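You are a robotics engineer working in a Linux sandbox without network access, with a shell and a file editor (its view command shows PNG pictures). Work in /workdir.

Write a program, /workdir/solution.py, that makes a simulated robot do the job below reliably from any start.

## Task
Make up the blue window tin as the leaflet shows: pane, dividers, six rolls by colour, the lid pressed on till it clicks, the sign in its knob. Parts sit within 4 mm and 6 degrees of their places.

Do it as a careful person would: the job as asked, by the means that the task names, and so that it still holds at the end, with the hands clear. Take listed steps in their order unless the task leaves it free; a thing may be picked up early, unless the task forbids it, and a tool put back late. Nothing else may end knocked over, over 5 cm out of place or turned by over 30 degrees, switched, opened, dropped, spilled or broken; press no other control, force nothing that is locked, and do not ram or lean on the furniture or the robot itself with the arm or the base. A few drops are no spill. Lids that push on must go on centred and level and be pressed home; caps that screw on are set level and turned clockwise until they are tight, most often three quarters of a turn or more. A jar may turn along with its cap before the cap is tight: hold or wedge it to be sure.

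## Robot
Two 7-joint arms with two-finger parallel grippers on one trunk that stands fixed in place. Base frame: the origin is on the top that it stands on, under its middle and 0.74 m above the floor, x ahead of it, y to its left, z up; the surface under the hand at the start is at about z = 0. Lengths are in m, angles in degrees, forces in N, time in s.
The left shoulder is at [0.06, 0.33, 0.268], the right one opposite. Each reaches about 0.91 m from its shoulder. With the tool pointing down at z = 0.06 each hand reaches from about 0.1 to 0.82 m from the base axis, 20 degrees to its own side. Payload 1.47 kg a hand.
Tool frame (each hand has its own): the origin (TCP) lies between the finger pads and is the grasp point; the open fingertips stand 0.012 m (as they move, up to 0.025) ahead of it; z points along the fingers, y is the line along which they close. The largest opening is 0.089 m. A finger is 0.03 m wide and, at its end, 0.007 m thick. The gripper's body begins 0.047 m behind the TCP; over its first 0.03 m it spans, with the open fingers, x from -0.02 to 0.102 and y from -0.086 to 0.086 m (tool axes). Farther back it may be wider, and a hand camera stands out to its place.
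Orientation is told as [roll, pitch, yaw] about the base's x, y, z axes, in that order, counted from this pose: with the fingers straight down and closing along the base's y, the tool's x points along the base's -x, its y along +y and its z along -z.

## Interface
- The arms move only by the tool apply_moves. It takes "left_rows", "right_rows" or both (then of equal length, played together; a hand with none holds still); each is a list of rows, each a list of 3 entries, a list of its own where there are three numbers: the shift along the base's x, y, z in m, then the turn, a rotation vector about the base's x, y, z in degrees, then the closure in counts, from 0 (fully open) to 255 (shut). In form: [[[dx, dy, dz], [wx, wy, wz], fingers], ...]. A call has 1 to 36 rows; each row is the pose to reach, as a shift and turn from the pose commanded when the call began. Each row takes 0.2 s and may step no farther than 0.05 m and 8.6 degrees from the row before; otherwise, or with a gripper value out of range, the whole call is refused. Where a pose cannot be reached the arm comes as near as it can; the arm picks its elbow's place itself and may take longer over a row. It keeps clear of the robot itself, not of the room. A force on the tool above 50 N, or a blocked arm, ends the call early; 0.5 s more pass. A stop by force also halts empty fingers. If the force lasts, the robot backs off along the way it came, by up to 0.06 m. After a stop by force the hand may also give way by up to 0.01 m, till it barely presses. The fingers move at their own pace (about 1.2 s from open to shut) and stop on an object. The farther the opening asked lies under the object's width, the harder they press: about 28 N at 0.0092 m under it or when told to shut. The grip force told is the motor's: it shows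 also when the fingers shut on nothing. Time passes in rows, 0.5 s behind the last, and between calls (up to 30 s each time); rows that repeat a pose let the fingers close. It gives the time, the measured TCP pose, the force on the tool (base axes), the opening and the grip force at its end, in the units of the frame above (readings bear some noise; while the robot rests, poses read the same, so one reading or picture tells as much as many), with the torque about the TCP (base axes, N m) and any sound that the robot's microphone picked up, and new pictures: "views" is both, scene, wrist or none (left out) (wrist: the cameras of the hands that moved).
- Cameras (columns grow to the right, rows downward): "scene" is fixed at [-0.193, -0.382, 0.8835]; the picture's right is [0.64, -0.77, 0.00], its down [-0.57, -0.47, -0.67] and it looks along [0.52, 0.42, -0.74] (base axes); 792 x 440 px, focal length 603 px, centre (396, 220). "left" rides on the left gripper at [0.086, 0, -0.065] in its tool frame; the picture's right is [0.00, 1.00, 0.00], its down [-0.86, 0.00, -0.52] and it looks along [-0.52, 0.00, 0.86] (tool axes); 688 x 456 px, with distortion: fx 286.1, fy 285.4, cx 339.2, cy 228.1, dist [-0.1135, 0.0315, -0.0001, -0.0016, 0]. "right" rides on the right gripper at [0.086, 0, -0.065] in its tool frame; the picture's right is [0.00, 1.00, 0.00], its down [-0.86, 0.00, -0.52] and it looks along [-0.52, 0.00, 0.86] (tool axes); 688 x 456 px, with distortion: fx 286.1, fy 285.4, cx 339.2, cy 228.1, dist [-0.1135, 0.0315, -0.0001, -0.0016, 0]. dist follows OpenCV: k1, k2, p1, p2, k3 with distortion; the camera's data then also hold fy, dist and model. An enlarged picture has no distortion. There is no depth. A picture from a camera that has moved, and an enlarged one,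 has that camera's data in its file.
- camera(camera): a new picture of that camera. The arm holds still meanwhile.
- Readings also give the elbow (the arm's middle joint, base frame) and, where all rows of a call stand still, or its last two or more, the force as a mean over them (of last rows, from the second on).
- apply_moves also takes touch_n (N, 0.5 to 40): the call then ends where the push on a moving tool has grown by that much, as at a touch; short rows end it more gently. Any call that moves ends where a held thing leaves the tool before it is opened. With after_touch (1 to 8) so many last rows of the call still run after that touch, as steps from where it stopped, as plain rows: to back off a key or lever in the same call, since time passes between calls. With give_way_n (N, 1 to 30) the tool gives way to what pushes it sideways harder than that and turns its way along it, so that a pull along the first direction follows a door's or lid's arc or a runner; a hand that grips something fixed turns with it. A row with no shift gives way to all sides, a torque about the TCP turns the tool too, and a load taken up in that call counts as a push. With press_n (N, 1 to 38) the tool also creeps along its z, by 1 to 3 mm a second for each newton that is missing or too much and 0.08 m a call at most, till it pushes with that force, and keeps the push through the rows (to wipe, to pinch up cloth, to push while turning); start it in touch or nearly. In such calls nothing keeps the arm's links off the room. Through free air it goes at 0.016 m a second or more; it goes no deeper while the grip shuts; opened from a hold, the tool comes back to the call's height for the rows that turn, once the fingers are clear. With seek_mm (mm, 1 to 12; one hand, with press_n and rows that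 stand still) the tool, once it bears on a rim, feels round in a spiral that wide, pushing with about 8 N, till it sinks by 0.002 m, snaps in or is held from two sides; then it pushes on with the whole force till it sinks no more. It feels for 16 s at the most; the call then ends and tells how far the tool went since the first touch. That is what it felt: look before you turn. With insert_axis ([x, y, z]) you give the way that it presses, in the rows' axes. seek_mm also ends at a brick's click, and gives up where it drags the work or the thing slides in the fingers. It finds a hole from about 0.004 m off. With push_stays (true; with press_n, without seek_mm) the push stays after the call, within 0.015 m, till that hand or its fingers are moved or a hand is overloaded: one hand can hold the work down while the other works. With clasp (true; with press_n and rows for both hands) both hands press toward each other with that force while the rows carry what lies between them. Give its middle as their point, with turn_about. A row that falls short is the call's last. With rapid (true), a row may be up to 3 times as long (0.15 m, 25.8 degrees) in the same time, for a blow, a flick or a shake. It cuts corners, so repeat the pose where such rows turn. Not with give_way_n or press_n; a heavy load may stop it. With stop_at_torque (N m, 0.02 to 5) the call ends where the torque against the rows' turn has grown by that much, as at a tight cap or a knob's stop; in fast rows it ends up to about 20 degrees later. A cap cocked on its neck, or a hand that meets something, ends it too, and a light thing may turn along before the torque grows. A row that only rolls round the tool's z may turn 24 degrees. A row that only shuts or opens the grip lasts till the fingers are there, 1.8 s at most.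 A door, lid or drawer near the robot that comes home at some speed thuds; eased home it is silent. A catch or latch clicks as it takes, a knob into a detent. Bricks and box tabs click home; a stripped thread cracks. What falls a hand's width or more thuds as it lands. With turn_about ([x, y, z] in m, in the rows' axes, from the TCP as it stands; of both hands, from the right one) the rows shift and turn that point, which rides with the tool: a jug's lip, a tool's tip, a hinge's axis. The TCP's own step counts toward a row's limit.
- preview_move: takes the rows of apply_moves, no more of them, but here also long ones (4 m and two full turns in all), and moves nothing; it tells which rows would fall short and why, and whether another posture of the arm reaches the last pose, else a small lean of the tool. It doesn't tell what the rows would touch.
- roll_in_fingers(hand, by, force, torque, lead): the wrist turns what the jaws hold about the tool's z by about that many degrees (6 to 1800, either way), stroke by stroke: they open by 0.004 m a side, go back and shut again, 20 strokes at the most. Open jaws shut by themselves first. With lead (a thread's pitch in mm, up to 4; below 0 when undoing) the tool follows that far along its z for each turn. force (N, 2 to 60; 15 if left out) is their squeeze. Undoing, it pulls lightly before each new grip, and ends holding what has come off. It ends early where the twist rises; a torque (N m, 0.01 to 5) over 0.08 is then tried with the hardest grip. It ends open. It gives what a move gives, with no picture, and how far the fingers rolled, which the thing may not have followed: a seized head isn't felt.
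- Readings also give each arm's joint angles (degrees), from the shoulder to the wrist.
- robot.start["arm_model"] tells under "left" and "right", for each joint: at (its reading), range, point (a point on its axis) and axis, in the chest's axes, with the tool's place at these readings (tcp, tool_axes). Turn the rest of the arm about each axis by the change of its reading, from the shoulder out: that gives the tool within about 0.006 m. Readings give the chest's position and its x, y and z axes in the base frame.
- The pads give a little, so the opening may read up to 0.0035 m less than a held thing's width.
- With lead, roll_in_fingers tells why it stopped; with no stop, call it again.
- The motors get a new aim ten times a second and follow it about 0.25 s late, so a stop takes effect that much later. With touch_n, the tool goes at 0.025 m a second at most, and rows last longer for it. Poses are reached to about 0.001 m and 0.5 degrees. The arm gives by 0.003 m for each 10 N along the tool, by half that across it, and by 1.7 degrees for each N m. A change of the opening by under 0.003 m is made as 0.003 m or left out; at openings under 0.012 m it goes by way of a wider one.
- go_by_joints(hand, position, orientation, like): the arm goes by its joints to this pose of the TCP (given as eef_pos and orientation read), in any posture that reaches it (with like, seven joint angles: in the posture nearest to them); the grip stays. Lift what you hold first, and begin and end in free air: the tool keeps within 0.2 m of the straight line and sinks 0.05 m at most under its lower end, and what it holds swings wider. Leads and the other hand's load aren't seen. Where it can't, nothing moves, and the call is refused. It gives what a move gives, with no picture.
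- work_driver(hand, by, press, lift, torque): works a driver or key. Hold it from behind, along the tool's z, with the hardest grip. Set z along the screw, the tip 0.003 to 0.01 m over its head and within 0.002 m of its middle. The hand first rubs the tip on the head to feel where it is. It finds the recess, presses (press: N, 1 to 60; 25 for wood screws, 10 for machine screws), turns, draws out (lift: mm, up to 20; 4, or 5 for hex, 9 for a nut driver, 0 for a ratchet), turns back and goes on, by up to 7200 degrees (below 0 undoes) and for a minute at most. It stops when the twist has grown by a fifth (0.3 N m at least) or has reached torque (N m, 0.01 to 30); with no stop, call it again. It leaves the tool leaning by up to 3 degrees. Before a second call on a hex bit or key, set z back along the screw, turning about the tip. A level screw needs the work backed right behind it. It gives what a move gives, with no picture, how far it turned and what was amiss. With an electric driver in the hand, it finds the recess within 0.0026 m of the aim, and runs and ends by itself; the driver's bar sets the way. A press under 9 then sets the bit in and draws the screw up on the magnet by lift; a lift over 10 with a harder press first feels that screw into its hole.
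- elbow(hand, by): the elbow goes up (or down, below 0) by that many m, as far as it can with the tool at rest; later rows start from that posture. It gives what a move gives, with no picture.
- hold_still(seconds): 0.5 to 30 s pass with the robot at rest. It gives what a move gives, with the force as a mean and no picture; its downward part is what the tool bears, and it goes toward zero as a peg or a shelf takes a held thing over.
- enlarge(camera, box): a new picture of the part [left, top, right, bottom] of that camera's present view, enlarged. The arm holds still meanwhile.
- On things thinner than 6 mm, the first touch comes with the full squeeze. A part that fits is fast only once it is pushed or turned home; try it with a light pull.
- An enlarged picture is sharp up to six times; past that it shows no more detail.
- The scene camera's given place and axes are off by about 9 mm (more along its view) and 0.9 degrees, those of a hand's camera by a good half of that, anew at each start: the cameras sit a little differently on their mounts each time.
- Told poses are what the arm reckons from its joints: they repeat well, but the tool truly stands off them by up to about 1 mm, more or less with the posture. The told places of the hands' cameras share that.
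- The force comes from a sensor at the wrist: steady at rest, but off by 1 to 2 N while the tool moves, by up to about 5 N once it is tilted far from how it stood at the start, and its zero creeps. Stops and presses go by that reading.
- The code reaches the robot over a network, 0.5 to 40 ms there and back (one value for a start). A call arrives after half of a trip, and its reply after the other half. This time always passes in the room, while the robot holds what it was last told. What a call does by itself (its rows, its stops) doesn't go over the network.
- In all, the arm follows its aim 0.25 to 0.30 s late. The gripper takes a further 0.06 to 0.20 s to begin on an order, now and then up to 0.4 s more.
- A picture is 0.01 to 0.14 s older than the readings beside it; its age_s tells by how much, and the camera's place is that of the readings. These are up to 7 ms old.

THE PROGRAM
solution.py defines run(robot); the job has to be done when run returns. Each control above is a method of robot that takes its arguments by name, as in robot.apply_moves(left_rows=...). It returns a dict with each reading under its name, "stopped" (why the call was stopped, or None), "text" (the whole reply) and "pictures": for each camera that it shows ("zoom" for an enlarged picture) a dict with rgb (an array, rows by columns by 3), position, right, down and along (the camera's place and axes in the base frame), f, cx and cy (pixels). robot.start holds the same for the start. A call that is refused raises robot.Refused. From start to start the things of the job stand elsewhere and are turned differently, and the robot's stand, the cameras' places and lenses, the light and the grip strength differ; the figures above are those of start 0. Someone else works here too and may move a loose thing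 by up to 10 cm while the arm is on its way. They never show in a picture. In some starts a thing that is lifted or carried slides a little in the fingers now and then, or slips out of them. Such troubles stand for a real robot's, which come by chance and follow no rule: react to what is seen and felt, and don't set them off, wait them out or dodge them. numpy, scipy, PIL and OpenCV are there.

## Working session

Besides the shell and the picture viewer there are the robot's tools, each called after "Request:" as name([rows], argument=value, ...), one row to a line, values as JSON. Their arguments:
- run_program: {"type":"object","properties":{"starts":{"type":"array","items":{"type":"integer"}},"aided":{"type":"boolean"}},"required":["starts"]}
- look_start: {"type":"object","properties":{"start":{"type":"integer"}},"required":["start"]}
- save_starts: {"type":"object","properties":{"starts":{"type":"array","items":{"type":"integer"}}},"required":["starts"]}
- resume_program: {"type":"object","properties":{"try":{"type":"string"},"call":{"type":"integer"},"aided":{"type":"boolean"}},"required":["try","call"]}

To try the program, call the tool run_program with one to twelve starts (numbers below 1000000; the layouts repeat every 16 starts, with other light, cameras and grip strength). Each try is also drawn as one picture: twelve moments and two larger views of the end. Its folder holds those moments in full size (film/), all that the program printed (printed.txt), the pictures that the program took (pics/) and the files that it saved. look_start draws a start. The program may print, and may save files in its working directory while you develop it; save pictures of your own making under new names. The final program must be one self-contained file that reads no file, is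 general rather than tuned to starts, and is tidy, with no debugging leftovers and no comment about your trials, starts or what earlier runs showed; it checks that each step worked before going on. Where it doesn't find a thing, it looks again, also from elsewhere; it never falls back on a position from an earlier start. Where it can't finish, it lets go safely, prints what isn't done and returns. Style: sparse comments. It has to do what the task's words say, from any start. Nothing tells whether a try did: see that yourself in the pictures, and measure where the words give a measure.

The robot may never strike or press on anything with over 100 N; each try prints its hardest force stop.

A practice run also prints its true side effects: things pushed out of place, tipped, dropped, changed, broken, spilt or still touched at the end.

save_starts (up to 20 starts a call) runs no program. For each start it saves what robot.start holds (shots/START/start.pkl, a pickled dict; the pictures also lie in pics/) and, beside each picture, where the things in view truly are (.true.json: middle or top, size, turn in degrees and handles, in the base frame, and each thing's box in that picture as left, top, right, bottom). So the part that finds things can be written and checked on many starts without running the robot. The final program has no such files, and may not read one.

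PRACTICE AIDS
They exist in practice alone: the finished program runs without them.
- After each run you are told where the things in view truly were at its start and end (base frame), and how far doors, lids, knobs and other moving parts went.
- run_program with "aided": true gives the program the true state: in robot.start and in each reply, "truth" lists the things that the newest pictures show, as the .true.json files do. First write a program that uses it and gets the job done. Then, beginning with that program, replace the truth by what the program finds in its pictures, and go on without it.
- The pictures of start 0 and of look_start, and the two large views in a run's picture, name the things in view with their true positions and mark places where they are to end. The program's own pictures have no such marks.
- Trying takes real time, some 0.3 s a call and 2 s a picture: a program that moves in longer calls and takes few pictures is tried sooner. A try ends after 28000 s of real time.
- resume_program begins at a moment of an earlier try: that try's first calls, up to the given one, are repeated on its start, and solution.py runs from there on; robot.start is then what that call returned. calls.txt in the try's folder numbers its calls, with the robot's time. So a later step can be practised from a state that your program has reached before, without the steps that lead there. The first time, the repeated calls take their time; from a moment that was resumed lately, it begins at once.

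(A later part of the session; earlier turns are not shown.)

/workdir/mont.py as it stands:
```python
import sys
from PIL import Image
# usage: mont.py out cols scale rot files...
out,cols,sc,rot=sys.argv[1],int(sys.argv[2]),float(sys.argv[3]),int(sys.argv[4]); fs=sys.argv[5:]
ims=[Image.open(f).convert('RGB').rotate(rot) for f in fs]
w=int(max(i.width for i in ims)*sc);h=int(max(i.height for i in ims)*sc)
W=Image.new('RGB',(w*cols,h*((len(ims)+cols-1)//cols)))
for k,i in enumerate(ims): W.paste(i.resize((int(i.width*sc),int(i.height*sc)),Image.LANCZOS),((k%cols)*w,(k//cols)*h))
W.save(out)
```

Request:
run_program(starts=[104,106,111,112], aided=true)

```text
start 104: the program ran to its end; ended at 337 s after 246 calls; force stops 0; side effects: none; picture: runs/011_start104/film.png
truly, at the start (base frame, m): blue window tin middle [0.24, -0.13, 0.045], turned 12.0 degrees; window pane middle [0.485, 0.169, 0.05], turned -89.0 degrees; long divider middle [0.435, 0.168, 0.036], turned -89.0 degrees; short divider middle [0.336, 0.137, 0.036], turned -89.0 degrees; short divider middle [0.385, 0.198, 0.036], turned -89.0 degrees; yellow sign middle [0.285, 0.167, 0.036], turned -89.0 degrees; white cracker roll middle [0.432, -0.372, 0.057], turned -79.0 degrees; white cracker roll middle [0.607, -0.449, 0.025], turned -91.0 degrees; pink cracker roll middle [0.433, -0.457, 0.057], turned -39.0 degrees; pink cracker roll middle [0.512, -0.285, 0.057], turned -119.0 degrees; green cracker roll middle [0.43, -0.287, 0.057], turned -119.0 degrees; green cracker roll middle [0.514, -0.37, 0.057], turned -79.0 degrees; blue tin lid middle [0.3, -0.374, 0.038], turned -89.0 degrees; cracker tin leaflet middle [0.648, -0.041, 0.133], turned -88.0 degrees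; roll board middle [0.38, -0.373, 0.004], turned -89.0 degrees; slotted board middle [0.385, 0.168, 0.011], turned -89.0 degrees
truly, at the end (base frame, m): blue window tin middle [0.242, -0.13, 0.045], turned 11.0 degrees; window pane middle [0.257, -0.2, 0.046], turned 11.0 degrees; short divider middle [0.207, -0.135, 0.032], turned -79.0 degrees; short divider middle [0.277, -0.121, 0.032], turned -79.0 degrees; yellow sign middle [0.242, -0.129, 0.151], turned 11.0 degrees; white cracker roll middle [0.179, -0.176, 0.053], turned 135.0 degrees; pink cracker roll middle [0.249, -0.162, 0.053], turned -63.0 degrees; green cracker roll middle [0.319, -0.149, 0.053], turned -23.0 degrees; blue tin lid middle [0.242, -0.131, 0.108], turned 11.0 degrees; roll board middle [0.38, -0.373, 0.004], turned -89.0 degrees; slotted board middle [0.384, 0.168, 0.011], turned -89.0 degrees
 0.2423 -0.1314  0.1364] [-0.1, 0.1, -168.9] w 0.0241 28.2 F [-5.8 -7.5 23.2] [-0.21, 0.16, 0.03] ['heard: snap']
  r press 38 t 310.0 [ 0.2434 -0.1308  0.1342] [-0.1, 0.2, -168.9] w 0.0241 27.9 F [ -8.4 -11.2  36.1] [-0.4, 0.28, 0.04] 
  r grip 0.045 t 312.2 [ 0.2431 -0.1311  0.1342] [-0.1, 0.2, -168.9] w 0.0444 0.1 F [0.3 0.1 0.1] [-0.02, 0.06, 0.01] 
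    err None [ -2.4  -2.2 -16. ] [ 0.1 -0.2  0.1] 
  PLACED {'name': 'blue tin lid', 'centre': [0.242, -0.131, 0.108], 'size': [0.23, 0.16, 0.059], 'yaw': 11.0, 'tilt': 0, 'foot_top_z': [0.078, 0.137]}
  r travel t 315.8 [ 0.2702 -0.4501  0.4003] [0.1, 0.2, 179.9] w 0.0444 0.0 F [-0.2  0.   0.3] [0.01, -0.02, 0.0] 
== yellow sign [0.284, 0.166, 0.036] -89.0 0
  l travel t 317.9 [0.2844 0.1657 0.1885] [0.0, 0.1, 90.8] w 0.0551 0.1 F [0.1 0.2 0.6] [-0.04, -0.01, 0.0] 
  l grip 0.022 t 319.7 [0.2843 0.1656 0.1884] [0.0, 0.1, 90.8] w 0.0218 0.1 F [-0.1  0.2  0.4] [-0.03, -0.02, 0.0] 
    err None [-0.8  0.  -0.4] [-0.   0.1 -0.2] 
  l move t 322.9 [0.284  0.166  0.0685] [0.0, 0.1, 90.8] w 0.0218 0.1 F [-0.3  0.3  0.3] [-0.04, -0.05, -0.01] 
    err move [0. 0. 0.] [-0.1 -0.  -0.2] 
  l grip 0 t 324.4 [0.284  0.166  0.0684] [0.0, 0.1, 90.8] w 0.003 24.8 F [-0.4  0.2  0.2] [-0.03, -0.06, -0.01] 
  l lift t 326.2 [0.2834 0.1668 0.2303] [0.1, 0.0, 90.8] w 0.003 24.8 F [-0.3 -0.1  0. ] [0.0, -0.06, 0.0] 
    err lift [-0.6  0.8  0.3] [-0.   0.1 -0.2] 
  HELD lifted yellow sign [-0.  0. 33.] -89.0 0 [0.283, 0.167, 0.197] [0.17, 0.225]
  l travel t 329.6 [ 0.2425 -0.1313  0.2402] [0.1, -0.1, -169.1] w 0.003 24.9 F [-0.1  0.1  0. ] [-0.02, -0.02, -0.01] 
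  l move t 330.4 [ 0.2421 -0.1315  0.219 ] [0.1, -0.1, -169.1] w 0.003 24.8 F [ 0.6 -0.2  0.2] [0.03, 0.09, -0.01] 
    err move [-0.2 -0.   0.5] [-0.1  0.1 -0.1] 
  HELD hover yellow sign [-0.  0. 33.] 11.0 0 [0.242, -0.132, 0.186] [0.158, 0.213]
  l insert t 332.5 [ 0.2425 -0.1319  0.1832] [0.1, 0.0, -169.1] w 0.003 24.9 F [-0.7  1.4  4. ] [0.0, -0.05, 0.02] 
    err insert [ 0.2 -0.4  2.7] [-0.1 -0.  -0.1] 
  short by -0.0002999999999999947
  l grip 0.016 t 334.1 [ 0.2427 -0.1317  0.1804] [0.1, 0.0, -169.1] w 0.0159 0.0 F [0.  0.2 0.1] [-0.02, -0.01, 0.0] 
    err None [-1.   0.6 -2.1] [-0.2 -0.  -0.1] 
  PLACED {'name': 'yellow sign', 'centre': [0.242, -0.129, 0.151], 'size': [0.07, 0.003, 0.055], 'yaw': 11.0, 'tilt': 6, 'foot_top_z': [0.123, 0.178]}
  l travel t 337.1 [0.2697 0.2689 0.3997] [0.0, 0.1, -179.9] w 0.0159 0.0 F [ 0.   0.4 -0.1] [-0.05, -0.01, -0.01]

start 106: the program ran to its end; ended at 389 s after 282 calls; force stops 0; side effects: none; picture: runs/011_start106/film.png
truly, at the start (base frame, m): blue window tin middle [0.264, 0.186, 0.045], turned 109.0 degrees; window pane middle [0.486, 0.448, 0.05], turned -98.0 degrees; long divider middle [0.437, 0.455, 0.036], turned -98.0 degrees; short divider middle [0.333, 0.438, 0.036], turned -98.0 degrees; short divider middle [0.391, 0.491, 0.036], turned -98.0 degrees; yellow sign middle [0.288, 0.475, 0.036], turned -98.0 degrees; white cracker roll middle [0.388, -0.157, 0.057], turned -84.0 degrees; white cracker roll middle [0.57, -0.303, 0.025], turned -98.0 degrees; pink cracker roll middle [0.379, -0.281, 0.057], turned 9.0 degrees; pink cracker roll middle [0.476, -0.078, 0.057], turned -124.0 degrees; green cracker roll middle [0.382, -0.056, 0.057], turned -134.0 degrees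; green cracker roll middle [0.561, -0.251, 0.025], turned -98.0 degrees; blue tin lid middle [0.21, -0.143, 0.038], turned 71.0 degrees; slotted board middle [0.387, 0.462, 0.011], turned -98.0 degrees; cracker tin leaflet middle [0.627, 0.192, 0.133], turned -94.0 degrees; roll board middle [0.337, -0.153, 0.004], turned -94.0 degrees
truly, at the end (base frame, m): blue window tin middle [0.263, 0.186, 0.045], turned 109.0 degrees; yellow sign middle [0.27, 0.181, 0.175], turned 108.0 degrees; white cracker roll middle [0.251, 0.106, 0.053], turned 71.0 degrees; white cracker roll middle [0.318, 0.129, 0.053], turned 121.0 degrees; blue tin lid middle [0.266, 0.192, 0.133], turned 108.0 degrees; roll board middle [0.337, -0.153, 0.004], turned -94.0 degrees; slotted board middle [0.385, 0.462, 0.011], turned -98.0 degrees
 -71.7] w 0.0444 0.1 F [-0.1  0.6  0.7] [-0.09, -0.01, -0.01] 
    err None [ -3.1  -4.7 -25.3] [-0.2 -0.2  0. ] 
  PLACED {'name': 'blue tin lid', 'centre': [0.266, 0.191, 0.133], 'size': [0.23, 0.16, 0.059], 'yaw': 108.0, 'tilt': 7, 'foot_top_z': [0.09, 0.175]}
  r travel t 368.5 [ 0.2697 -0.2143  0.4001] [-0.4, 0.1, 179.6] w 0.0444 0.0 F [-0.7 -0.2  0.8] [-0.01, -0.09, -0.02] 
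== yellow sign [0.286, 0.475, 0.036] -98.0 0
  l travel t 371.1 [0.286  0.4754 0.1886] [0.0, -0.1, -97.9] w 0.0551 0.1 F [0.  0.3 0.2] [-0.04, -0.02, 0.0] 
  l grip 0.022 t 372.9 [0.286  0.4755 0.1886] [0.0, -0.1, -98.0] w 0.0226 0.1 F [0.  0.3 0.1] [-0.04, -0.02, 0.01] 
    err None [ 0.3 -0.2 -0.7] [-0.2  0.1 -0. ] 
  l move t 376.1 [0.2859 0.4746 0.0685] [0.0, -0.2, -98.0] w 0.0226 0.1 F [0.1 0.3 0.1] [-0.04, 0.0, 0.0] 
    err move [-0.1 -0.4  0. ] [-0.2  0.  -0. ] 
  l grip 0 t 377.9 [0.2859 0.4746 0.0685] [0.0, -0.2, -98.0] w 0.003 24.8 F [0.1 0.1 0.1] [-0.02, 0.0, 0.0] 
  l lift t 379.7 [0.2861 0.4747 0.23  ] [-0.1, -0.2, -98.0] w 0.003 25.0 F [-0.1  0.4  0.1] [-0.05, -0.02, -0.01] 
    err lift [ 0.1 -0.3  0. ] [-0.2  0.1 -0. ] 
  HELD lifted yellow sign [ 0. -0. 33.] -98.0 0 [0.286, 0.475, 0.197] [0.17, 0.225]
  l travel t 382.2 [0.2648 0.186  0.2397] [-0.1, 0.2, 109.1] w 0.003 25.1 F [0.1 0.4 0. ] [-0.05, 0.0, 0.0] 
  l move t 382.9 [0.265  0.1861 0.2238] [-0.1, -0.1, 109.1] w 0.003 24.8 F [-1.2  0.4  9.6] [0.15, 0.11, 0.03] 
    err move [ 0.6 -0.4  5.3] [ 0.1 -0.1  0.1] 
  HELD hover yellow sign [ 0.  0. 33.] 109.0 1 [0.265, 0.186, 0.191] [0.163, 0.22]
  l insert t 384.2 [0.267  0.1847 0.2204] [0.0, 0.0, 109.0] w 0.003 24.7 F [ 0.   0.4 -0.1] [-0.06, -0.01, 0.0] ["stopped in row 3 (left hand): the force on the tool changed by as much as was asked; the commanded pose now lies on the row's line, as far along as the tool got"]
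    err insert [ 2.6 -1.8 39.9] [0. 0. 0.] stopped in row 3 (left hand): the force on the tool changed by as much as was asked; the commanded pose now lies on the row's line, as far along as the tool got
  short by 0.036900000000000016
  l grip 0.016 t 385.8 [0.2671 0.1846 0.2205] [0.0, 0.0, 109.0] w 0.0159 0.0 F [0.1 0.4 0. ] [-0.06, 0.0, 0.0] 
    err None [-0.1 -0.1  0.5] [-0.2 -0.2  0. ] 
  PLACED {'name': 'yellow sign', 'centre': [0.27, 0.181, 0.175], 'size': [0.07, 0.003, 0.055], 'yaw': 108.0, 'tilt': 7, 'foot_top_z': [0.143, 0.206]}
  l travel t 388.9 [0.2696 0.5506 0.4   ] [0.0, 0.1, -179.9] w 0.0159 0.0 F [0.  0.2 0. ] [-0.02, -0.01, 0.0]

start 111: the program ran to its end; ended at 345 s after 246 calls; force stops 0; side effects: none; picture: runs/011_start111/film.png
truly, at the start (base frame, m): blue window tin middle [0.269, 0.061, 0.045], turned -170.0 degrees; window pane middle [0.494, 0.342, 0.05], turned -82.0 degrees; long divider middle [0.445, 0.334, 0.036], turned -82.0 degrees; short divider middle [0.35, 0.29, 0.036], turned -82.0 degrees; short divider middle [0.391, 0.357, 0.036], turned -82.0 degrees; yellow sign middle [0.296, 0.312, 0.036], turned -82.0 degrees; white cracker roll middle [0.433, -0.271, 0.057], turned -80.0 degrees; white cracker roll middle [0.544, -0.38, 0.057], turned -52.0 degrees; pink cracker roll middle [0.433, -0.356, 0.057], turned -40.0 degrees; pink cracker roll middle [0.509, -0.07, 0.025], turned 1.0 degrees; green cracker roll middle [0.438, -0.199, 0.057], turned -175.0 degrees; green cracker roll middle [0.515, -0.271, 0.057], turned -80.0 degrees; blue tin lid middle [0.301, -0.271, 0.038], turned -90.0 degrees; roll board middle [0.381, -0.271, 0.004], turned -90.0 degrees; cracker tin leaflet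 middle [0.65, 0.04, 0.133], turned -90.0 degrees; slotted board middle [0.395, 0.327, 0.011], turned -82.0 degrees
truly, at the end (base frame, m): blue window tin middle [0.271, 0.058, 0.045], turned -170.0 degrees; window pane middle [0.26, 0.129, 0.046], turned 10.0 degrees; short divider middle [0.307, 0.062, 0.032], turned -80.0 degrees; short divider middle [0.237, 0.05, 0.032], turned -80.0 degrees; yellow sign middle [0.271, 0.06, 0.151], turned 10.0 degrees; white cracker roll middle [0.337, 0.102, 0.053], turned 2.0 degrees; pink cracker roll middle [0.267, 0.089, 0.053], turned 21.0 degrees; green cracker roll middle [0.195, 0.078, 0.053], turned -24.0 degrees; blue tin lid middle [0.271, 0.06, 0.108], turned -170.0 degrees; roll board middle [0.381, -0.271, 0.004], turned -90.0 degrees; slotted board middle [0.393, 0.327, 0.011], turned -82.0 degrees
0.3, -170.0] w 0.0445 0.0 F [ 0.  -0.1 -0.4] [0.01, 0.0, 0.0] 
    err None [ -2.7  -3.4 -21. ] [ 0.1  0.1 -0. ] 
  PLACED {'name': 'blue tin lid', 'centre': [0.271, 0.06, 0.108], 'size': [0.23, 0.16, 0.059], 'yaw': -170.0, 'tilt': 0, 'foot_top_z': [0.078, 0.137]}
  r travel t 323.6 [ 0.2695 -0.3405  0.3995] [-0.1, 0.1, -179.9] w 0.0445 0.1 F [ 0.   0.4 -0.1] [-0.05, 0.01, 0.0] 
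== yellow sign [0.295, 0.313, 0.036] -82.0 0
  l travel t 325.3 [0.2953 0.3127 0.1884] [0.0, -0.1, 97.8] w 0.055 0.0 F [0.3 0.2 0.1] [-0.04, 0.04, 0.01] 
  l grip 0.022 t 327.1 [0.2953 0.3127 0.1885] [0.0, -0.1, 98.0] w 0.0221 0.0 F [0.3 0.2 0.1] [-0.04, 0.03, 0.01] 
    err None [ 0.1 -0.3 -0. ] [0.1 0.1 0. ] 
  l move t 330.2 [0.2951 0.3131 0.068 ] [0.0, -0.1, 98.0] w 0.0221 0.2 F [0.2 0.4 0.2] [-0.06, 0.01, 0.01] 
    err move [ 0.1  0.1 -0.5] [ 0.1  0.  -0. ] 
  l grip 0 t 331.9 [0.2949 0.3131 0.0684] [0.0, -0.1, 98.0] w 0.0029 25.2 F [0.4 0.2 0.6] [-0.05, 0.04, 0.01] 
  l lift t 333.7 [0.2946 0.313  0.23  ] [0.0, -0.1, 98.0] w 0.0029 25.2 F [0.1 0.5 0.1] [-0.07, -0.01, 0.0] 
    err lift [-0.4  0.   0. ] [ 0.1  0.  -0. ] 
  HELD lifted yellow sign [ 0. -0. 33.] -82.0 0 [0.295, 0.313, 0.197] [0.17, 0.225]
  l travel t 337.2 [0.2708 0.0594 0.2405] [0.1, 0.0, -170.2] w 0.0029 24.9 F [0.2 0.4 0. ] [-0.05, 0.01, 0.0] 
  l move t 337.9 [0.2705 0.0596 0.2188] [0.0, 0.0, -170.2] w 0.0029 24.5 F [0.  0.1 0. ] [-0.02, -0.01, 0.0] 
    err move [-0.2  0.1  0.3] [ 0.   0.  -0.2] 
  HELD hover yellow sign [ 1. -0. 37.] 10.0 0 [0.271, 0.06, 0.182] [0.154, 0.209]
  l insert t 340.2 [0.2708 0.0593 0.1873] [0.0, 0.0, -170.2] w 0.0029 25.0 F [-0.1  0.5  1. ] [-0.02, -0.01, 0.01] ["stopped in row 7 (left hand): the force on the tool changed by as much as was asked; the commanded pose now lies on the row's line, as far along as the tool got"]
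    err insert [ 0.1 -0.2  6.8] [ 0.   0.  -0.2] stopped in row 7 (left hand): the force on the tool changed by as much as was asked; the commanded pose now lies on the row's line, as far along as the tool got
  short by 0.003799999999999998
  l grip 0.016 t 341.8 [0.2708 0.0593 0.1873] [0.0, 0.0, -170.2] w 0.016 0.1 F [0.1 0.2 0.1] [-0.03, -0.01, 0.01] 
    err None [-0.4  0.2  0.1] [-0.1 -0.  -0.2] 
  PLACED {'name': 'yellow sign', 'centre': [0.271, 0.06, 0.151], 'size': [0.07, 0.003, 0.055], 'yaw': 10.0, 'tilt': 0, 'foot_top_z': [0.123, 0.178]}
  l travel t 345.3 [0.2695 0.4596 0.4006] [0.0, 0.1, -179.8] w 0.016 0.0 F [ 0.3  0.2 -0.1] [-0.03, 0.03, 0.0]

start 112: the program ran to its end; ended at 347 s after 246 calls; force stops 0; side effects: none; picture: runs/011_start112/film.png
truly, at the start (base frame, m): blue window tin middle [0.314, 0.148, 0.045], turned 152.0 degrees; window pane middle [0.493, 0.438, 0.05], turned -92.0 degrees; long divider middle [0.443, 0.44, 0.036], turned -92.0 degrees; short divider middle [0.342, 0.415, 0.036], turned -92.0 degrees; short divider middle [0.394, 0.473, 0.036], turned -92.0 degrees; yellow sign middle [0.293, 0.447, 0.036], turned -92.0 degrees; white cracker roll middle [0.386, -0.199, 0.057], turned 97.0 degrees; white cracker roll middle [0.458, -0.265, 0.057], turned 120.0 degrees; pink cracker roll middle [0.356, -0.355, 0.025], turned 174.0 degrees; pink cracker roll middle [0.471, -0.074, 0.057], turned -126.0 degrees; green cracker roll middle [0.379, -0.058, 0.057], turned 79.0 degrees; green cracker roll middle [0.462, -0.158, 0.057], turned -86.0 degrees; blue tin lid middle [0.209, -0.136, 0.038], turned 88.0 degrees; roll board middle [0.329, -0.145, 0.004], turned -96.0 degrees; cracker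 tin leaflet middle [0.628, 0.136, 0.133], turned -96.0 degrees; slotted board middle [0.393, 0.443, 0.011], turned -92.0 degrees
truly, at the end (base frame, m): blue window tin middle [0.312, 0.147, 0.045], turned 152.0 degrees; window pane middle [0.347, 0.211, 0.046], turned 152.0 degrees; short divider middle [0.343, 0.128, 0.032], turned 62.0 degrees; short divider middle [0.28, 0.161, 0.032], turned 62.0 degrees; yellow sign middle [0.313, 0.149, 0.151], turned 152.0 degrees; white cracker roll middle [0.392, 0.142, 0.053], turned -42.0 degrees; pink cracker roll middle [0.328, 0.175, 0.053], turned 71.0 degrees; green cracker roll middle [0.267, 0.212, 0.053], turned 116.0 degrees; blue tin lid middle [0.313, 0.148, 0.108], turned 152.0 degrees; roll board middle [0.329, -0.145, 0.004], turned -96.0 degrees; slotted board middle [0.387, 0.442, 0.011], turned -92.0 degrees
2 -0.1 -0.3] [0.0, -0.02, -0.01] 
    err None [ -1.3  -2.4 -22.6] [ 0.1 -0.2  0.1] 
  PLACED {'name': 'blue tin lid', 'centre': [0.313, 0.148, 0.108], 'size': [0.23, 0.16, 0.059], 'yaw': 152.0, 'tilt': 0, 'foot_top_z': [0.078, 0.137]}
  r travel t 324.7 [ 0.2697 -0.252   0.3999] [0.1, 0.2, 179.8] w 0.0445 0.1 F [-0.1  0.1 -0.3] [-0.03, -0.01, -0.01] 
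== yellow sign [0.289, 0.446, 0.036] -92.0 0
  l travel t 327.6 [0.2893 0.446  0.1883] [-0.1, 0.0, -92.0] w 0.0552 0.1 F [ 0.1 -0.3  0.1] [0.04, 0.01, 0.0] 
  l grip 0.022 t 329.3 [0.2893 0.446  0.1883] [-0.1, -0.1, -92.0] w 0.0221 0.1 F [ 0.1 -0.2  0. ] [0.03, 0.01, 0.0] 
    err None [0.2 0.2 0.4] [-0.1  0.2 -0. ] 
  l move t 332.5 [0.2887 0.446  0.0685] [-0.1, -0.1, -92.0] w 0.0221 0.0 F [-0.2 -0.4  0.2] [0.06, -0.03, 0.01] 
    err move [-0.3  0.   0. ] [-0.1  0.1 -0. ] 
  l grip 0 t 334.4 [0.2889 0.446  0.0685] [0.0, 0.0, -91.9] w 0.0028 24.9 F [ 0.8 -0.1  0.3] [0.04, -0.08, 0.03] 
  l lift t 336.2 [0.2886 0.4459 0.2299] [-0.2, -0.1, -92.0] w 0.0028 24.9 F [ 0.4 -0.4 -0.2] [0.05, 0.06, -0.01] 
    err lift [-0.4 -0.1 -0.1] [-0.1  0.2 -0. ] 
  HELD lifted yellow sign [ 0. -0. 33.] -92.0 0 [0.288, 0.446, 0.197] [0.17, 0.225]
  l travel t 338.3 [0.3127 0.148  0.2403] [0.1, -0.1, 151.8] w 0.0028 25.0 F [-0.1 -0.4 -0.1] [0.06, -0.01, 0.0] 
  l move t 339.1 [0.3123 0.1487 0.2179] [0.1, -0.1, 152.0] w 0.0028 25.2 F [-0.5 -0.6  0.2] [0.09, -0.07, 0.0] 
    err move [-0.4  0.4 -0.6] [-0.   0.1  0. ] 
  HELD hover yellow sign [-0. -0. 33.] 152.0 0 [0.312, 0.149, 0.185] [0.157, 0.213]
  l insert t 341.6 [0.313  0.1482 0.1833] [0.1, 0.0, 151.9] w 0.0028 25.0 F [ 0.3 -0.5  0.6] [0.04, -0.01, 0.0] ["stopped in row 7 (left hand): the force on the tool changed by as much as was asked; the commanded pose now lies on the row's line, as far along as the tool got"]
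    err insert [ 0.3 -0.1  2.8] [-0.1  0.  -0.1] stopped in row 7 (left hand): the force on the tool changed by as much as was asked; the commanded pose now lies on the row's line, as far along as the tool got
  short by -0.00020000000000000573
  l grip 0.016 t 343.1 [0.313  0.1482 0.1832] [0.1, 0.0, 151.9] w 0.016 0.0 F [ 0.  -0.4  0.2] [0.05, 0.01, 0.0] 
    err None [-0.3  0.3  0.1] [-0.1  0.  -0.1] 
  PLACED {'name': 'yellow sign', 'centre': [0.313, 0.149, 0.151], 'size': [0.07, 0.003, 0.055], 'yaw': 152.0, 'tilt': 0, 'foot_top_z': [0.123, 0.178]}
  l travel t 346.6 [0.27   0.5485 0.4004] [0.1, 0.0, 180.0] w 0.016 0.1 F [-0.1 -0.1  0.3] [0.03, -0.01, -0.01]
```

```bash
cd /workdir; for s in 104 106 111 112; do echo "#### $s"; grep -E "PLACED \[|short by|==|HELD|DROP|MOVED|REFUS|offering|stopped" runs/011_start$s/printed.txt | grep -v "err insert" | sed -E 's/ cracker roll//; s/\[[0-9.]+, [0-9.]+\]$//; s/.*stopped in row/ STOP row/; s/: the force on the tool.*/ touch/; s/(short by -?0.[0-9]{4})[0-9]*/\1/' | cut -c1-130 | grep -vE "STOP row.*touch" | awk '/^==/{printf "\n%s",$0;next}{gsub(/ +/," ");sub(/HELD /,"");sub(/ \[[-0-9.]+, [-0-9.]+, [-0-9.]+\] $/,"");sub(/(window pane|long divider|short divider|yellow sign|white|pink|green|blue tin lid) /,"");printf " |%s",$0}'; echo; done
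```

```text
#### 104

== window pane [0.485, 0.169, 0.05] -89.0 0 | lifted [ 0. -1. 46.] -89.0 0 | hover [ 0. -0. 46.] 12.0 0 | short by -0.0005
== long divider [0.435, 0.169, 0.036] -89.0 0 | lifted [ 0. -0. 33.] -89.0 0 | hover [ 1. -0. 33.] 12.0 0 | short by 0.0
== short divider [0.335, 0.137, 0.036] -89.0 0 | lifted [-21. -0. 33.] -89.0 0 | hover [-21. 0. 33.] -78.0 0 | short by -0.0003
== short divider [0.384, 0.198, 0.036] -89.0 0 | lifted [-21. -0. 33.] -89.0 0 | hover [-20. -0. 33.] -78.0 0 | short by 0.0001
== white [0.432, -0.372, 0.057] -79.0 0 | lifted [-0. -0. 50.] -79.0 0 | hover [-0. -0. 50.] -22.0 0 | short by 0.0026 | PLACED [-72. 38. 53.] 0 [ 0.24031187 -0.13046722 0. ] 12.0
== white [0.607, -0.449, 0.025] -91.0 90 | lifted [-1. -0. 4.] -91.0 90 | offering [-0. -0.7 -0.7] | offer [ 0. -0. 4.] -155.0 135 | taken [ 1. -0. 51.] -155.0 135 | hover [ 1. 0. 50.] 136.0 180 | short by 0.0006 | PLACED [-71. -31. 53.] 180 [ 0.24031187 -0.13046722 0. ] 12.0
== pink [0.433, -0.457, 0.057] -39.0 0 | lifted [ 0. 0. 50.] -39.0 0 | hover [ 0. 1. 51.] 18.0 0 | short by 0.0023 | PLACED [-0. 39. 53.] 0 [ 0.24031187 -0.12946722 0. ] 12.0
== pink [0.512, -0.285, 0.057] -119.0 0 | lifted [ 1. 0. 49.] -119.0 0 | hover [ 1. 0. 50.] -62.0 0 | short by -0.0005 | PLACED [ 1. -31. 53.] 0 [ 0.24128621 -0.13147244 0. ] 11.0
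== green [0.43, -0.287, 0.057] -119.0 0 | lifted [ 0. -1. 49.] -119.0 0 | hover [ 0. -0. 50.] -63.0 0 | short by 0.0023 | PLACED [73. 39. 53.] 0 [ 0.24128621 -0.13147244 0. ] 11.0
== green [0.514, -0.37, 0.057] -79.0 0 | lifted [ 0. -0. 50.] -79.0 0 | hover [ 0. -0. 51.] -23.0 0 | short by 0.0002 | PLACED [ 72. -32. 53.] 0 [ 0.24128621 -0.13247244 0. ] 11.0
== lid {'name': 'blue tin lid', 'centre': [0.3, -0.374, 0.038], 'size': [0.23, 0.16, 0.059], 'yaw': -89.0, 'tilt': 0, 'foot_top_z' | lifted [ 0. 0. 30.] -89.0 0 | hover [ 0. -0. 29.] 11.0 0
== yellow sign [0.284, 0.166, 0.036] -89.0 0 | lifted [-0. 0. 33.] -89.0 0 | hover [-0. 0. 33.] 11.0 0 | short by -0.0002
#### 106

== window pane [0.486, 0.448, 0.05] -98.0 0 | lifted [ 0. -0. 47.] -98.0 0 | hover [ 0. -0. 56.] 109.0 0 | short by 0.0096
== long divider [0.436, 0.455, 0.036] -98.0 0 | lifted [ 1. 0. 33.] -98.0 0 | hover [-0. -0. 40.] 109.0 0 | short by 0.0066
== short divider [0.332, 0.439, 0.036] -98.0 0 | lifted [-21. -1. 33.] -98.0 0 | hover [-21. 0. 33.] -161.0 0 | short by 0.0001
== short divider [0.389, 0.491, 0.036] -98.0 0 | lifted [-20. -1. 32.] -98.0 0 | hover [-20. -0. 32.] -161.0 0 | short by -0.0008
== white [0.388, -0.157, 0.057] -84.0 0 | lifted [ 1. 0. 50.] -84.0 0 | hover [ 0. -0. 50.] 70.0 0 | short by 0.0021 | PLACED [-72. 39. 53.] 0 [0.26441828 0.18548835 0. ] 109.0
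== white [0.57, -0.303, 0.025] -98.0 90 | lifted [ 0. 1. 205.] -98.0 90 [0.57, -0.304, 0.025] [-0.005, 0.054] | DROPPED [ 0.5691 -0.3029 0.2302]
== white [0.57, -0.304, 0.025] -98.0 90 | lifted [-0. 0. 3.] -98.0 90 | offering [0. 0.7 0.7] | offer [-0. 1. 3.] -74.0 45 | taken [-1. -0. 50.] -74.0 45 | hover [-1. -0. 51.] 120.0 0 | short by 0.0007 | PLACED [-71. -31. 53.] 0 [0.26441828 0.18548835 0. ] 109.0
== pink [0.379, -0.281, 0.057] 9.0 0 | lifted [ 0. 0. 49.] 9.0 1 | hover [ 0. -0. 49.] 164.0 1 | short by 0.0023 | PLACED [-1. 39. 53.] 0 [0.26241828 0.18548835 0. ] 109.0
== pink [0.476, -0.078, 0.057] -124.0 0 | lifted [ 1. 0. 49.] -124.0 0 | hover [-0. 0. 49.] 30.0 0 | short by -0.0003 | PLACED [ 2. -31. 53.] 0 [0.26441828 0.18548835 0. ] 109.0
== green [0.382, -0.056, 0.057] -134.0 0 | lifted [ 0. 0. 50.] -134.0 0 | REFUSED right [0.20410215 0.24086853 0.24 ] [ 0. 0. -71.] [ 76. 23. 0. 85. 0. 72. -33.] it found no way there; no | hover [-0. -0. 50.] 8.0 0 | short by 0.1086 | PLACED [78. 35. 90.] 37 [0.26441828 0.18548835 0. ] 109.0
== green [0.563, -0.218, 0.025] 85.0 90 | STOP row 6 (right hand): the held thing left the tool; the commanded pose is now the measured one'] | STOP row 6 (right hand): the held thing left the tool; the commanded pose is now the measured one | lifted [ -4. -3. 162.] 85.0 90 [0.56, -0.215, 0.025] [-0.007, 0.057] | DROPPED [ 0.5628 -0.2183 0.1869]
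== green [0.56, -0.215, 0.025] 85.0 90 | lifted [ 1. -0. 3.] 85.0 90 | offering [0. 0.7 0.7] | offer [0. 1. 3.] -109.0 45 | taken [ 0. 0. 49.] -109.0 45 | hover [ 0. 1. 50.] 95.0 0 | short by -0.0002 | PLACED [ 71. -31. 53.] 0 [0.26441828 0.18648835 0. ] 109.0
== lid {'name': 'blue tin lid', 'centre': [0.21, -0.143, 0.038], 'size': [0.23, 0.16, 0.059], 'yaw': 71.0, 'tilt': 0, 'foot_top_z' | lifted [ 0. -0. 30.] 71.0 0 | hover [-0. -0. 30.] 109.0 0
== yellow sign [0.286, 0.475, 0.036] -98.0 0 | lifted [ 0. -0. 33.] -98.0 0 | hover [ 0. 0. 33.] 109.0 1 | short by 0.0369
#### 111

== window pane [0.494, 0.342, 0.05] -82.0 0 | lifted [ 0. -1. 47.] -82.0 0 | hover [ 1. 0. 47.] 10.0 0 | short by 0.0004
== long divider [0.444, 0.334, 0.036] -82.0 0 | lifted [-0. -0. 33.] -82.0 0 | hover [-0. -0. 33.] 10.0 0 | short by -0.0002
== short divider [0.349, 0.29, 0.036] -82.0 0 | lifted [-21. -1. 33.] -82.0 0 | hover [-20. 0. 32.] -80.0 0 | short by 0.0822
== short divider [0.39, 0.356, 0.036] -82.0 0 | lifted [-22. -0. 33.] -82.0 0 | hover [-22. 0. 33.] -80.0 0 | short by 0.0
== white [0.433, -0.271, 0.057] -80.0 0 | lifted [ 0. 0. 50.] -80.0 0 | hover [ 0. 0. 50.] -25.0 0 | short by 0.0023 | PLACED [-73. 38. 53.] 0 [0.26976535 0.05948153 0. ] -171.0
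== white [0.544, -0.38, 0.057] -52.0 0 | lifted [-0. 0. 50.] -52.0 0 | hover [-0. 0. 50.] 1.0 0 | short by -0.0001 | PLACED [-72. -32. 53.] 0 [0.26976535 0.05948153 0. ] -171.0
== pink [0.433, -0.356, 0.057] -40.0 0 | lifted [ 0. 0. 50.] -40.0 0 | hover [-0. -1. 50.] 14.0 0 | short by 0.0020 | PLACED [-0. 38. 53.] 0 [0.26976535 0.05748153 0. ] -171.0
== pink [0.509, -0.07, 0.025] 1.0 90 | lifted [-1. 0. 3.] 1.0 90 | offering [-0. -0.7 -0.7] | offer [-1. -0. 3.] 105.0 135 | taken [ 1. 0. 50.] 105.0 135 | hover [ 0. 0. 49.] 20.0 180 | short by -0.0005 | PLACED [ -1. -31. 53.] 180 [0.26976535 0.05848153 0. ] -171.0
== green [0.438, -0.199, 0.057] -175.0 0 | lifted [-0. 1. 50.] -175.0 0 | hover [-0. -0. 50.] -117.0 0 | short by 0.0022 | PLACED [73. 39. 53.] 0 [0.26973953 0.05747721 0. ] -170.0
== green [0.515, -0.271, 0.057] -80.0 0 | lifted [-1. -1. 50.] -80.0 0 | hover [-0. -0. 51.] -25.0 0 | short by 0.0003 | PLACED [ 72. -30. 53.] 0 [0.26973953 0.05747721 0. ] -170.0
== lid {'name': 'blue tin lid', 'centre': [0.301, -0.271, 0.038], 'size': [0.23, 0.16, 0.059], 'yaw': -90.0, 'tilt': 0, 'foot_top_ | lifted [ 0. -0. 29.] -90.0 0 | hover [ 1. -0. 34.] -170.0 0
== yellow sign [0.295, 0.313, 0.036] -82.0 0 | lifted [ 0. -0. 33.] -82.0 0 | hover [ 1. -0. 37.] 10.0 0 | short by 0.0037
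#### 112

== window pane [0.493, 0.438, 0.05] -92.0 0 | lifted [ 1. -0. 46.] -92.0 0 | hover [-1. 0. 46.] 152.0 0 | short by -0.0007
== long divider [0.442, 0.44, 0.036] -92.0 0 | lifted [ 0. -1. 33.] -92.0 0 | hover [-0. -1. 32.] 152.0 0 | short by -0.0006
== short divider [0.34, 0.415, 0.036] -92.0 0 | lifted [-20. 0. 34.] -92.0 0 | hover [-22. 1. 33.] 62.0 0 | short by 0.0003
== short divider [0.391, 0.472, 0.036] -92.0 0 | lifted [-20. -0. 32.] -92.0 0 | hover [-20. 0. 35.] 62.0 3 | short by 0.0827
== white [0.386, -0.199, 0.057] 97.0 0 | lifted [-1. 0. 50.] 97.0 0 | hover [ 1. -0. 50.] -66.0 0 | short by 0.0024 | PLACED [-71. 41. 53.] 0 [0.31270421 0.14632442 0. ] 152.0
== white [0.458, -0.265, 0.057] 120.0 0 | lifted [ 0. -0. 50.] 120.0 0 | hover [ 1. -0. 50.] -43.0 0 | short by 0.0003 | PLACED [-72. -31. 53.] 0 [0.31270421 0.14732442 0. ] 152.0
== pink [0.356, -0.355, 0.025] 174.0 90 | lifted [-0. 0. 3.] 174.0 90 | offering [0. 0.7 0.7] | offer [-1. -0. 4.] 133.0 135 | taken [ 1. 1. 51.] 133.0 135 | hover [-0. -0. 51.] 5.0 180 | short by 0.0029 | PLACED [ 2. 39. 53.] 180 [0.31270421 0.14632442 0. ] 152.0
== pink [0.471, -0.074, 0.057] -126.0 0 | lifted [-1. -0. 50.] -126.0 0 | hover [-0. 0. 50.] 71.0 0 | short by 0.0005 | PLACED [ -1. -31. 53.] 0 [0.31270421 0.14632442 0. ] 152.0
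== green [0.379, -0.058, 0.057] 79.0 0 | lifted [ 0. -0. 57.] 79.0 0 | hover [-0. -0. 57.] -84.0 0 | short by 0.0068 | PLACED [72. 40. 53.] 0 [0.31270421 0.14632442 0. ] 152.0
== green [0.462, -0.158, 0.057] -86.0 0 | lifted [ 1. 0. 50.] -86.0 0 | hover [ 1. -0. 50.] 111.0 0 | short by 0.118 | PLACED [ 71. -34. 53.] 0 [0.31270421 0.14632442 0. ] 152.0
== lid {'name': 'blue tin lid', 'centre': [0.209, -0.136, 0.038], 'size': [0.23, 0.16, 0.059], 'yaw': 88.0, 'tilt': 0, 'foot_top_z | lifted [ 0. -1. 30.] 88.0 0 | hover [ 1. -0. 30.] 152.0 0
== yellow sign [0.289, 0.446, 0.036] -92.0 0 | lifted [ 0. -0. 33.] -92.0 0 | hover [-0. -0. 33.] 152.0 0 | short by -0.0002
```

```bash
cd /workdir && grep -B6 -A4 "short by 0.082" runs/011_start111/printed.txt | cut -c1-200; echo; grep -B3 -A1 "short by 0.082" runs/011_start112/printed.txt | cut -c1-200; echo; grep -B8 -A4 "short by 0.118" runs/011_start112/printed.txt | cut -c1-200; echo;  grep -A12 "== white cracker roll \[0.57, -0.303" runs/011_start106/printed.txt | cut -c1-200; grep -B3 -A8 "REFUSED" runs/011_start106/printed.txt | cut -c1-260;  grep -A13 "== green cracker roll \[0.563" runs/011_start106/printed.txt | cut -c1-220; grep -c heard runs/011*/printed.txt; grep heard runs/011*/printed.txt | sed -E 's/.*start([0-9]+).*(  [lr] [a-z]+).*(heard[^]]*).*/\1 \2 \3/'
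```

```text
  l travel t 105.3 [0.3082 0.0427 0.2397] [0.2, 0.1, 99.9] w 0.0029 24.7 F [ 0.1 -0.1 -0.4] [0.01, 0.02, 0.0] 
  l move t 106.4 [0.3087 0.043  0.1712] [0.1, 0.2, 99.9] w 0.0029 25.5 F [ 0.1  0.  -0.4] [0.0, 0.02, 0.01] 
    err move [ 0.1 -0.   0.2] [-0.2  0.1 -0.1] 
  HELD hover short divider [-20.   0.  32.] -80.0 0 [0.305, 0.063, 0.139] [0.11, 0.167]
  l insert t 108.3 [0.3091 0.0428 0.1473] [0.1, 0.1, 99.9] w 0.0029 25.0 F [-0.1 -0.1 -0.5] [0.01, -0.01, 0.01] ["stopped in row 6 (left hand): the force on the tool changed by as much as was asked; t
    err insert [ 0.5 -0.2 85.3] [-0.1  0.1 -0.1] stopped in row 6 (left hand): the force on the tool changed by as much as was asked; the commanded pose now lies on the row's line, as far along as the
  short by 0.08229999999999998
  l grip 0.016 t 109.9 [0.3091 0.0428 0.1473] [0.1, 0.1, 99.9] w 0.016 0.0 F [-0.1  0.1 -0.4] [-0.02, -0.01, 0.01] 
    err None [-0.9  0.2  0.5] [-0.2  0.1 -0.1] 
  PLACED {'name': 'short divider', 'centre': [0.305, 0.063, 0.032], 'size': [0.136, 0.003, 0.056], 'yaw': -80.0, 'tilt': 0, 'foot_top_z': [0.004, 0.06]}
== short divider [0.39, 0.356, 0.036] -82.0 0

  HELD hover short divider [-20.   0.  35.] 62.0 3 [0.28, 0.162, 0.136] [0.104, 0.168]
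  l insert t 130.7 [0.2707 0.1439 0.1478] [-0.1, -0.1, 62.2] w 0.0028 24.2 F [ 0.1 -0.4 -0.1] [0.07, 0.02, 0.0] ["stopped in row 6 (left hand): the force on the tool changed by as much as was asked; t
    err insert [ 0.6 -0.2 85.8] [ 0.  -0.1  0.2] stopped in row 6 (left hand): the force on the tool changed by as much as was asked; the commanded pose now lies on the row's line, as far along as the
  short by 0.08279999999999998
  l grip 0.016 t 132.1 [0.2707 0.1439 0.1478] [-0.1, -0.1, 62.2] w 0.016 0.0 F [ 0.  -0.5  0.1] [0.07, 0.01, 0.0] 

  r lift t 286.5 [ 0.4613 -0.1583  0.2299] [0.0, -0.1, 135.1] w 0.0501 23.5 F [-0.3  0.  -1.2] [-0.01, -0.04, -0.01] 
    err lift [-0.7 -0.3 -0.1] [0.1 0.1 0.1] 
  HELD lifted green cracker roll [ 1.  0. 50.] -86.0 0 [0.462, -0.159, 0.18] [0.131, 0.229]
  r travel t 290.2 [0.2639 0.2078 0.2403] [0.0, 0.0, -28.1] w 0.0501 23.6 F [ 0.  -0.4 -0.8] [0.04, 0.01, -0.01] 
  HELD hover green cracker roll [ 1. -0. 50.] 111.0 0 [0.263, 0.208, 0.19] [0.141, 0.239]
    err None [0.  0.1 8.7] [ 0.1 -0.  -0.2] 
  r insert t 291.8 [0.2633 0.2074 0.221 ] [0.0, 0.0, -28.2] w 0.0501 23.6 F [-0.1  0.  -0.4] [-0.01, -0.02, 0.0] 
    err insert [-4.00e-01 -1.00e-01  1.21e+02] [ 0.   0.  -0.2] 
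  short by 0.118
  r grip 0.055 t 293.1 [0.2633 0.2074 0.221 ] [0.0, 0.0, -28.2] w 0.0549 0.1 F [-0.2  0.   0.1] [-0.01, -0.03, 0.0] ['heard: thud']
    err None [0.4 0.3 0.4] [ 0.   0.  -0.2] 
  PLACED [ 71. -34.  53.] 0 [0.31270421 0.14632442 0.        ] 152.0
== lid {'name': 'blue tin lid', 'centre': [0.209, -0.136, 0.038], 'size': [0.23, 0.16, 0.059], 'yaw': 88.0, 'tilt': 0, 'foot_top_z': [0.008, 0.067]}

== white cracker roll [0.57, -0.303, 0.025] -98.0 90
  r travel t 165.2 [ 0.5704 -0.3013  0.2198] [0.0, 0.3, 171.9] w 0.0544 0.0 F [ 0.3 -0.1  0.3] [0.01, 0.05, -0.01] 
  r grip 0.06 t 167.4 [ 0.5698 -0.3029  0.2199] [0.0, 0.3, 171.9] w 0.0596 0.0 F [0.3 0.  0.6] [0.0, 0.05, -0.01] 
    err None [ 0.3  0.  -0.2] [-0.1  0.1 -0.1] 
  r move t 171.1 [ 0.5707 -0.3032  0.0628] [-0.1, 0.1, 171.9] w 0.0596 0.1 F [0.1 0.1 0.4] [-0.02, 0.01, -0.01] ["stopped in row 2 (right hand): the force on the tool changed by as much as was asked; 
    err move [ 0.7 -0.2 34.8] [ 0.1 -0.1 -0.1] stopped in row 2 (right hand): the force on the tool changed by as much as was asked; the commanded pose now lies on the row's line, as far along as the 
  r grip 0.04 t 172.9 [ 0.5701 -0.3038  0.0627] [-0.1, 0.2, 171.9] w 0.0396 0.0 F [0.2 0.  0.5] [0.01, 0.04, -0.01] 
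  r lift t 174.7 [ 0.5691 -0.3029  0.2302] [-0.1, 0.2, 171.9] w 0.0396 0.0 F [ 0.  -0.1  0.3] [0.02, 0.02, -0.01] 
    err lift [-0.9  0.1  0.2] [ 0.1 -0.2 -0.1] 
  HELD lifted white cracker roll [  0.   1. 205.] -98.0 90 [0.57, -0.304, 0.025] [-0.005, 0.054]
  DROPPED [ 0.5691 -0.3029  0.2302]
  r move t 175.5 [ 0.5694 -0.3028  0.2299] [-0.1, 0.2, 171.9] w 0.0396 0.0 F [ 0.  -0.2  0.4] [0.02, 0.01, -0.01] 
    err move [-0.6  0.2 -0.1] [ 0.1 -0.2 -0.1] 
  r lift t 276.1 [ 0.3818 -0.0558  0.2303] [-0.1, 0.0, 135.0] w 0.05 24.2 F [-0.2  0.3  0.2] [-0.03, -0.03, -0.01] 
    err lift [-0.2  0.2  0.3] [ 0.1 -0.1  0. ] 
  HELD lifted green cracker roll [ 0.  0. 50.] -134.0 0 [0.382, -0.056, 0.18] [0.131, 0.229]
  REFUSED right [0.20410215 0.24086853 0.24      ] [  0.   0. -71.] [ 76.  23.   0.  85.   0.  72. -33.] it found no way there; nothing moved
  r move t 280.5 [0.218  0.2182 0.2393] [0.1, 0.0, -82.9] w 0.05 24.3 F [-0.3  0.5  0.2] [-0.06, -0.04, -0.02] 
    err move [ 13.9 -22.7  -0.7] [  0.   -0.1 -11.9] 
  HELD hover green cracker roll [-0. -0. 50.] 8.0 0 [0.218, 0.218, 0.189] [0.14, 0.238]
    err None [ 14.1 -23.   26.3] [  0.   -0.1 -12. ] 
  r insert t 283.3 [0.215  0.2221 0.2116] [0.1, 0.0, -83.0] w 0.05 24.4 F [-0.1  0.3  0.3] [-0.04, -0.02, 0.0] 
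    err insert [ 10.9 -18.8 111.6] [  0.   -0.1 -12. ] 
  short by 0.1086
  r grip 0.055 t 284.6 [0.2151 0.2221 0.2116] [0.1, 0.0, -83.0] w 0.0548 0.1 F [-0.1  0.5  0.7] [-0.07, -0.01, -0.01] 
== green cracker roll [0.563, -0.218, 0.025] 85.0 90
  r travel t 287.9 [ 0.563  -0.2159  0.2201] [0.0, -0.1, 175.0] w 0.0548 0.2 F [-0.2  0.4  0.6] [-0.06, -0.03, -0.01] 
  r grip 0.06 t 290.2 [ 0.5629 -0.2186  0.22  ] [0.0, -0.1, 175.0] w 0.0596 0.0 F [0.  0.1 0.7] [-0.01, 0.0, 0.0] 
    err None [-0.3 -0.4 -0.4] [ 0.   0.2 -0. ] 
  r move t 294.8 [ 0.5626 -0.2187  0.0276] [0.0, -0.1, 175.0] w 0.0596 0.0 F [0.1 0.1 0.8] [-0.02, 0.02, -0.01] 
    err move [-0.4 -0.7 -0.4] [ 0.   0.1 -0. ] 
  r grip 0.04 t 296.5 [ 0.5627 -0.2187  0.0278] [0.0, -0.1, 175.0] w 0.0488 27.4 F [-0.4  0.1  0.8] [-0.03, -0.05, -0.01] 
  r lift t 298.3 [ 0.5628 -0.2183  0.1869] [-0.1, 0.2, 175.0] w 0.04 0.2 F [0.  0.2 0.7] [-0.03, 0.01, 0.0] ['stopped in row 6 (right hand): the held thing left the tool; the commanded pose is now the measured one']
    err lift [ -0.2  -0.3 -43.1] [ 0.1 -0.2  0. ] stopped in row 6 (right hand): the held thing left the tool; the commanded pose is now the measured one
  HELD lifted green cracker roll [ -4.  -3. 162.] 85.0 90 [0.56, -0.215, 0.025] [-0.007, 0.057]
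  DROPPED [ 0.5628 -0.2183  0.1869]
  r move t 299.4 [ 0.5631 -0.2182  0.2297] [-0.1, 0.1, 175.0] w 0.04 0.0 F [0.2 0.3 0.1] [-0.04, 0.03, -0.01] 
    err move [ 0.1 -0.2 -0.3] [ 0.1 -0.1  0. ] 
== green cracker roll [0.56, -0.215, 0.025] 85.0 90
runs/011_start104/printed.txt:1
runs/011_start106/printed.txt:0
runs/011_start111/printed.txt:1
runs/011_start112/printed.txt:2
104   r press heard: snap'
111   r press heard: snap'
112   r grip heard: thud'
112   r press heard: snap'
```

```bash
cd /workdir
cat > data.py <<'E'
import pickle,glob,os,numpy as np
from PIL import Image
def load(run):
    m=pickle.load(open(f'runs/{run}/meta.pkl','rb')); fs=[f for f in sorted(glob.glob(f'runs/{run}/pics/*.png'),key=lambda f:int(os.path.basename(f).split('_')[0])) if not os.path.basename(f).startswith('000')]
    assert len(fs)==len(m),(len(fs),len(m))
    for e,f in zip(m,fs): e['path']=f
    return m
def rgb(e): return np.array(Image.open(e['path']).convert('RGB'))
RUNS=['010_start12','011_start104','011_start106','011_start111','011_start112']
if __name__=='__main__':
    import sys,re
    print(' '.join(e['path'] for r in sys.argv[2:] for e in load(r) if re.search(sys.argv[1],e['tag'])))
E
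python3 mont.py v/a.png 5 0.57 0 $(python3 data.py hoverzoom 011_start104 011_start106 011_start111 011_start112); python3 mont.py v/b.png 5 0.57 0 $(python3 data.py '^offer|^(pre|lifted) white' 011_start104 011_start106 011_start111 011_start112)
```

```text
(no output)
```

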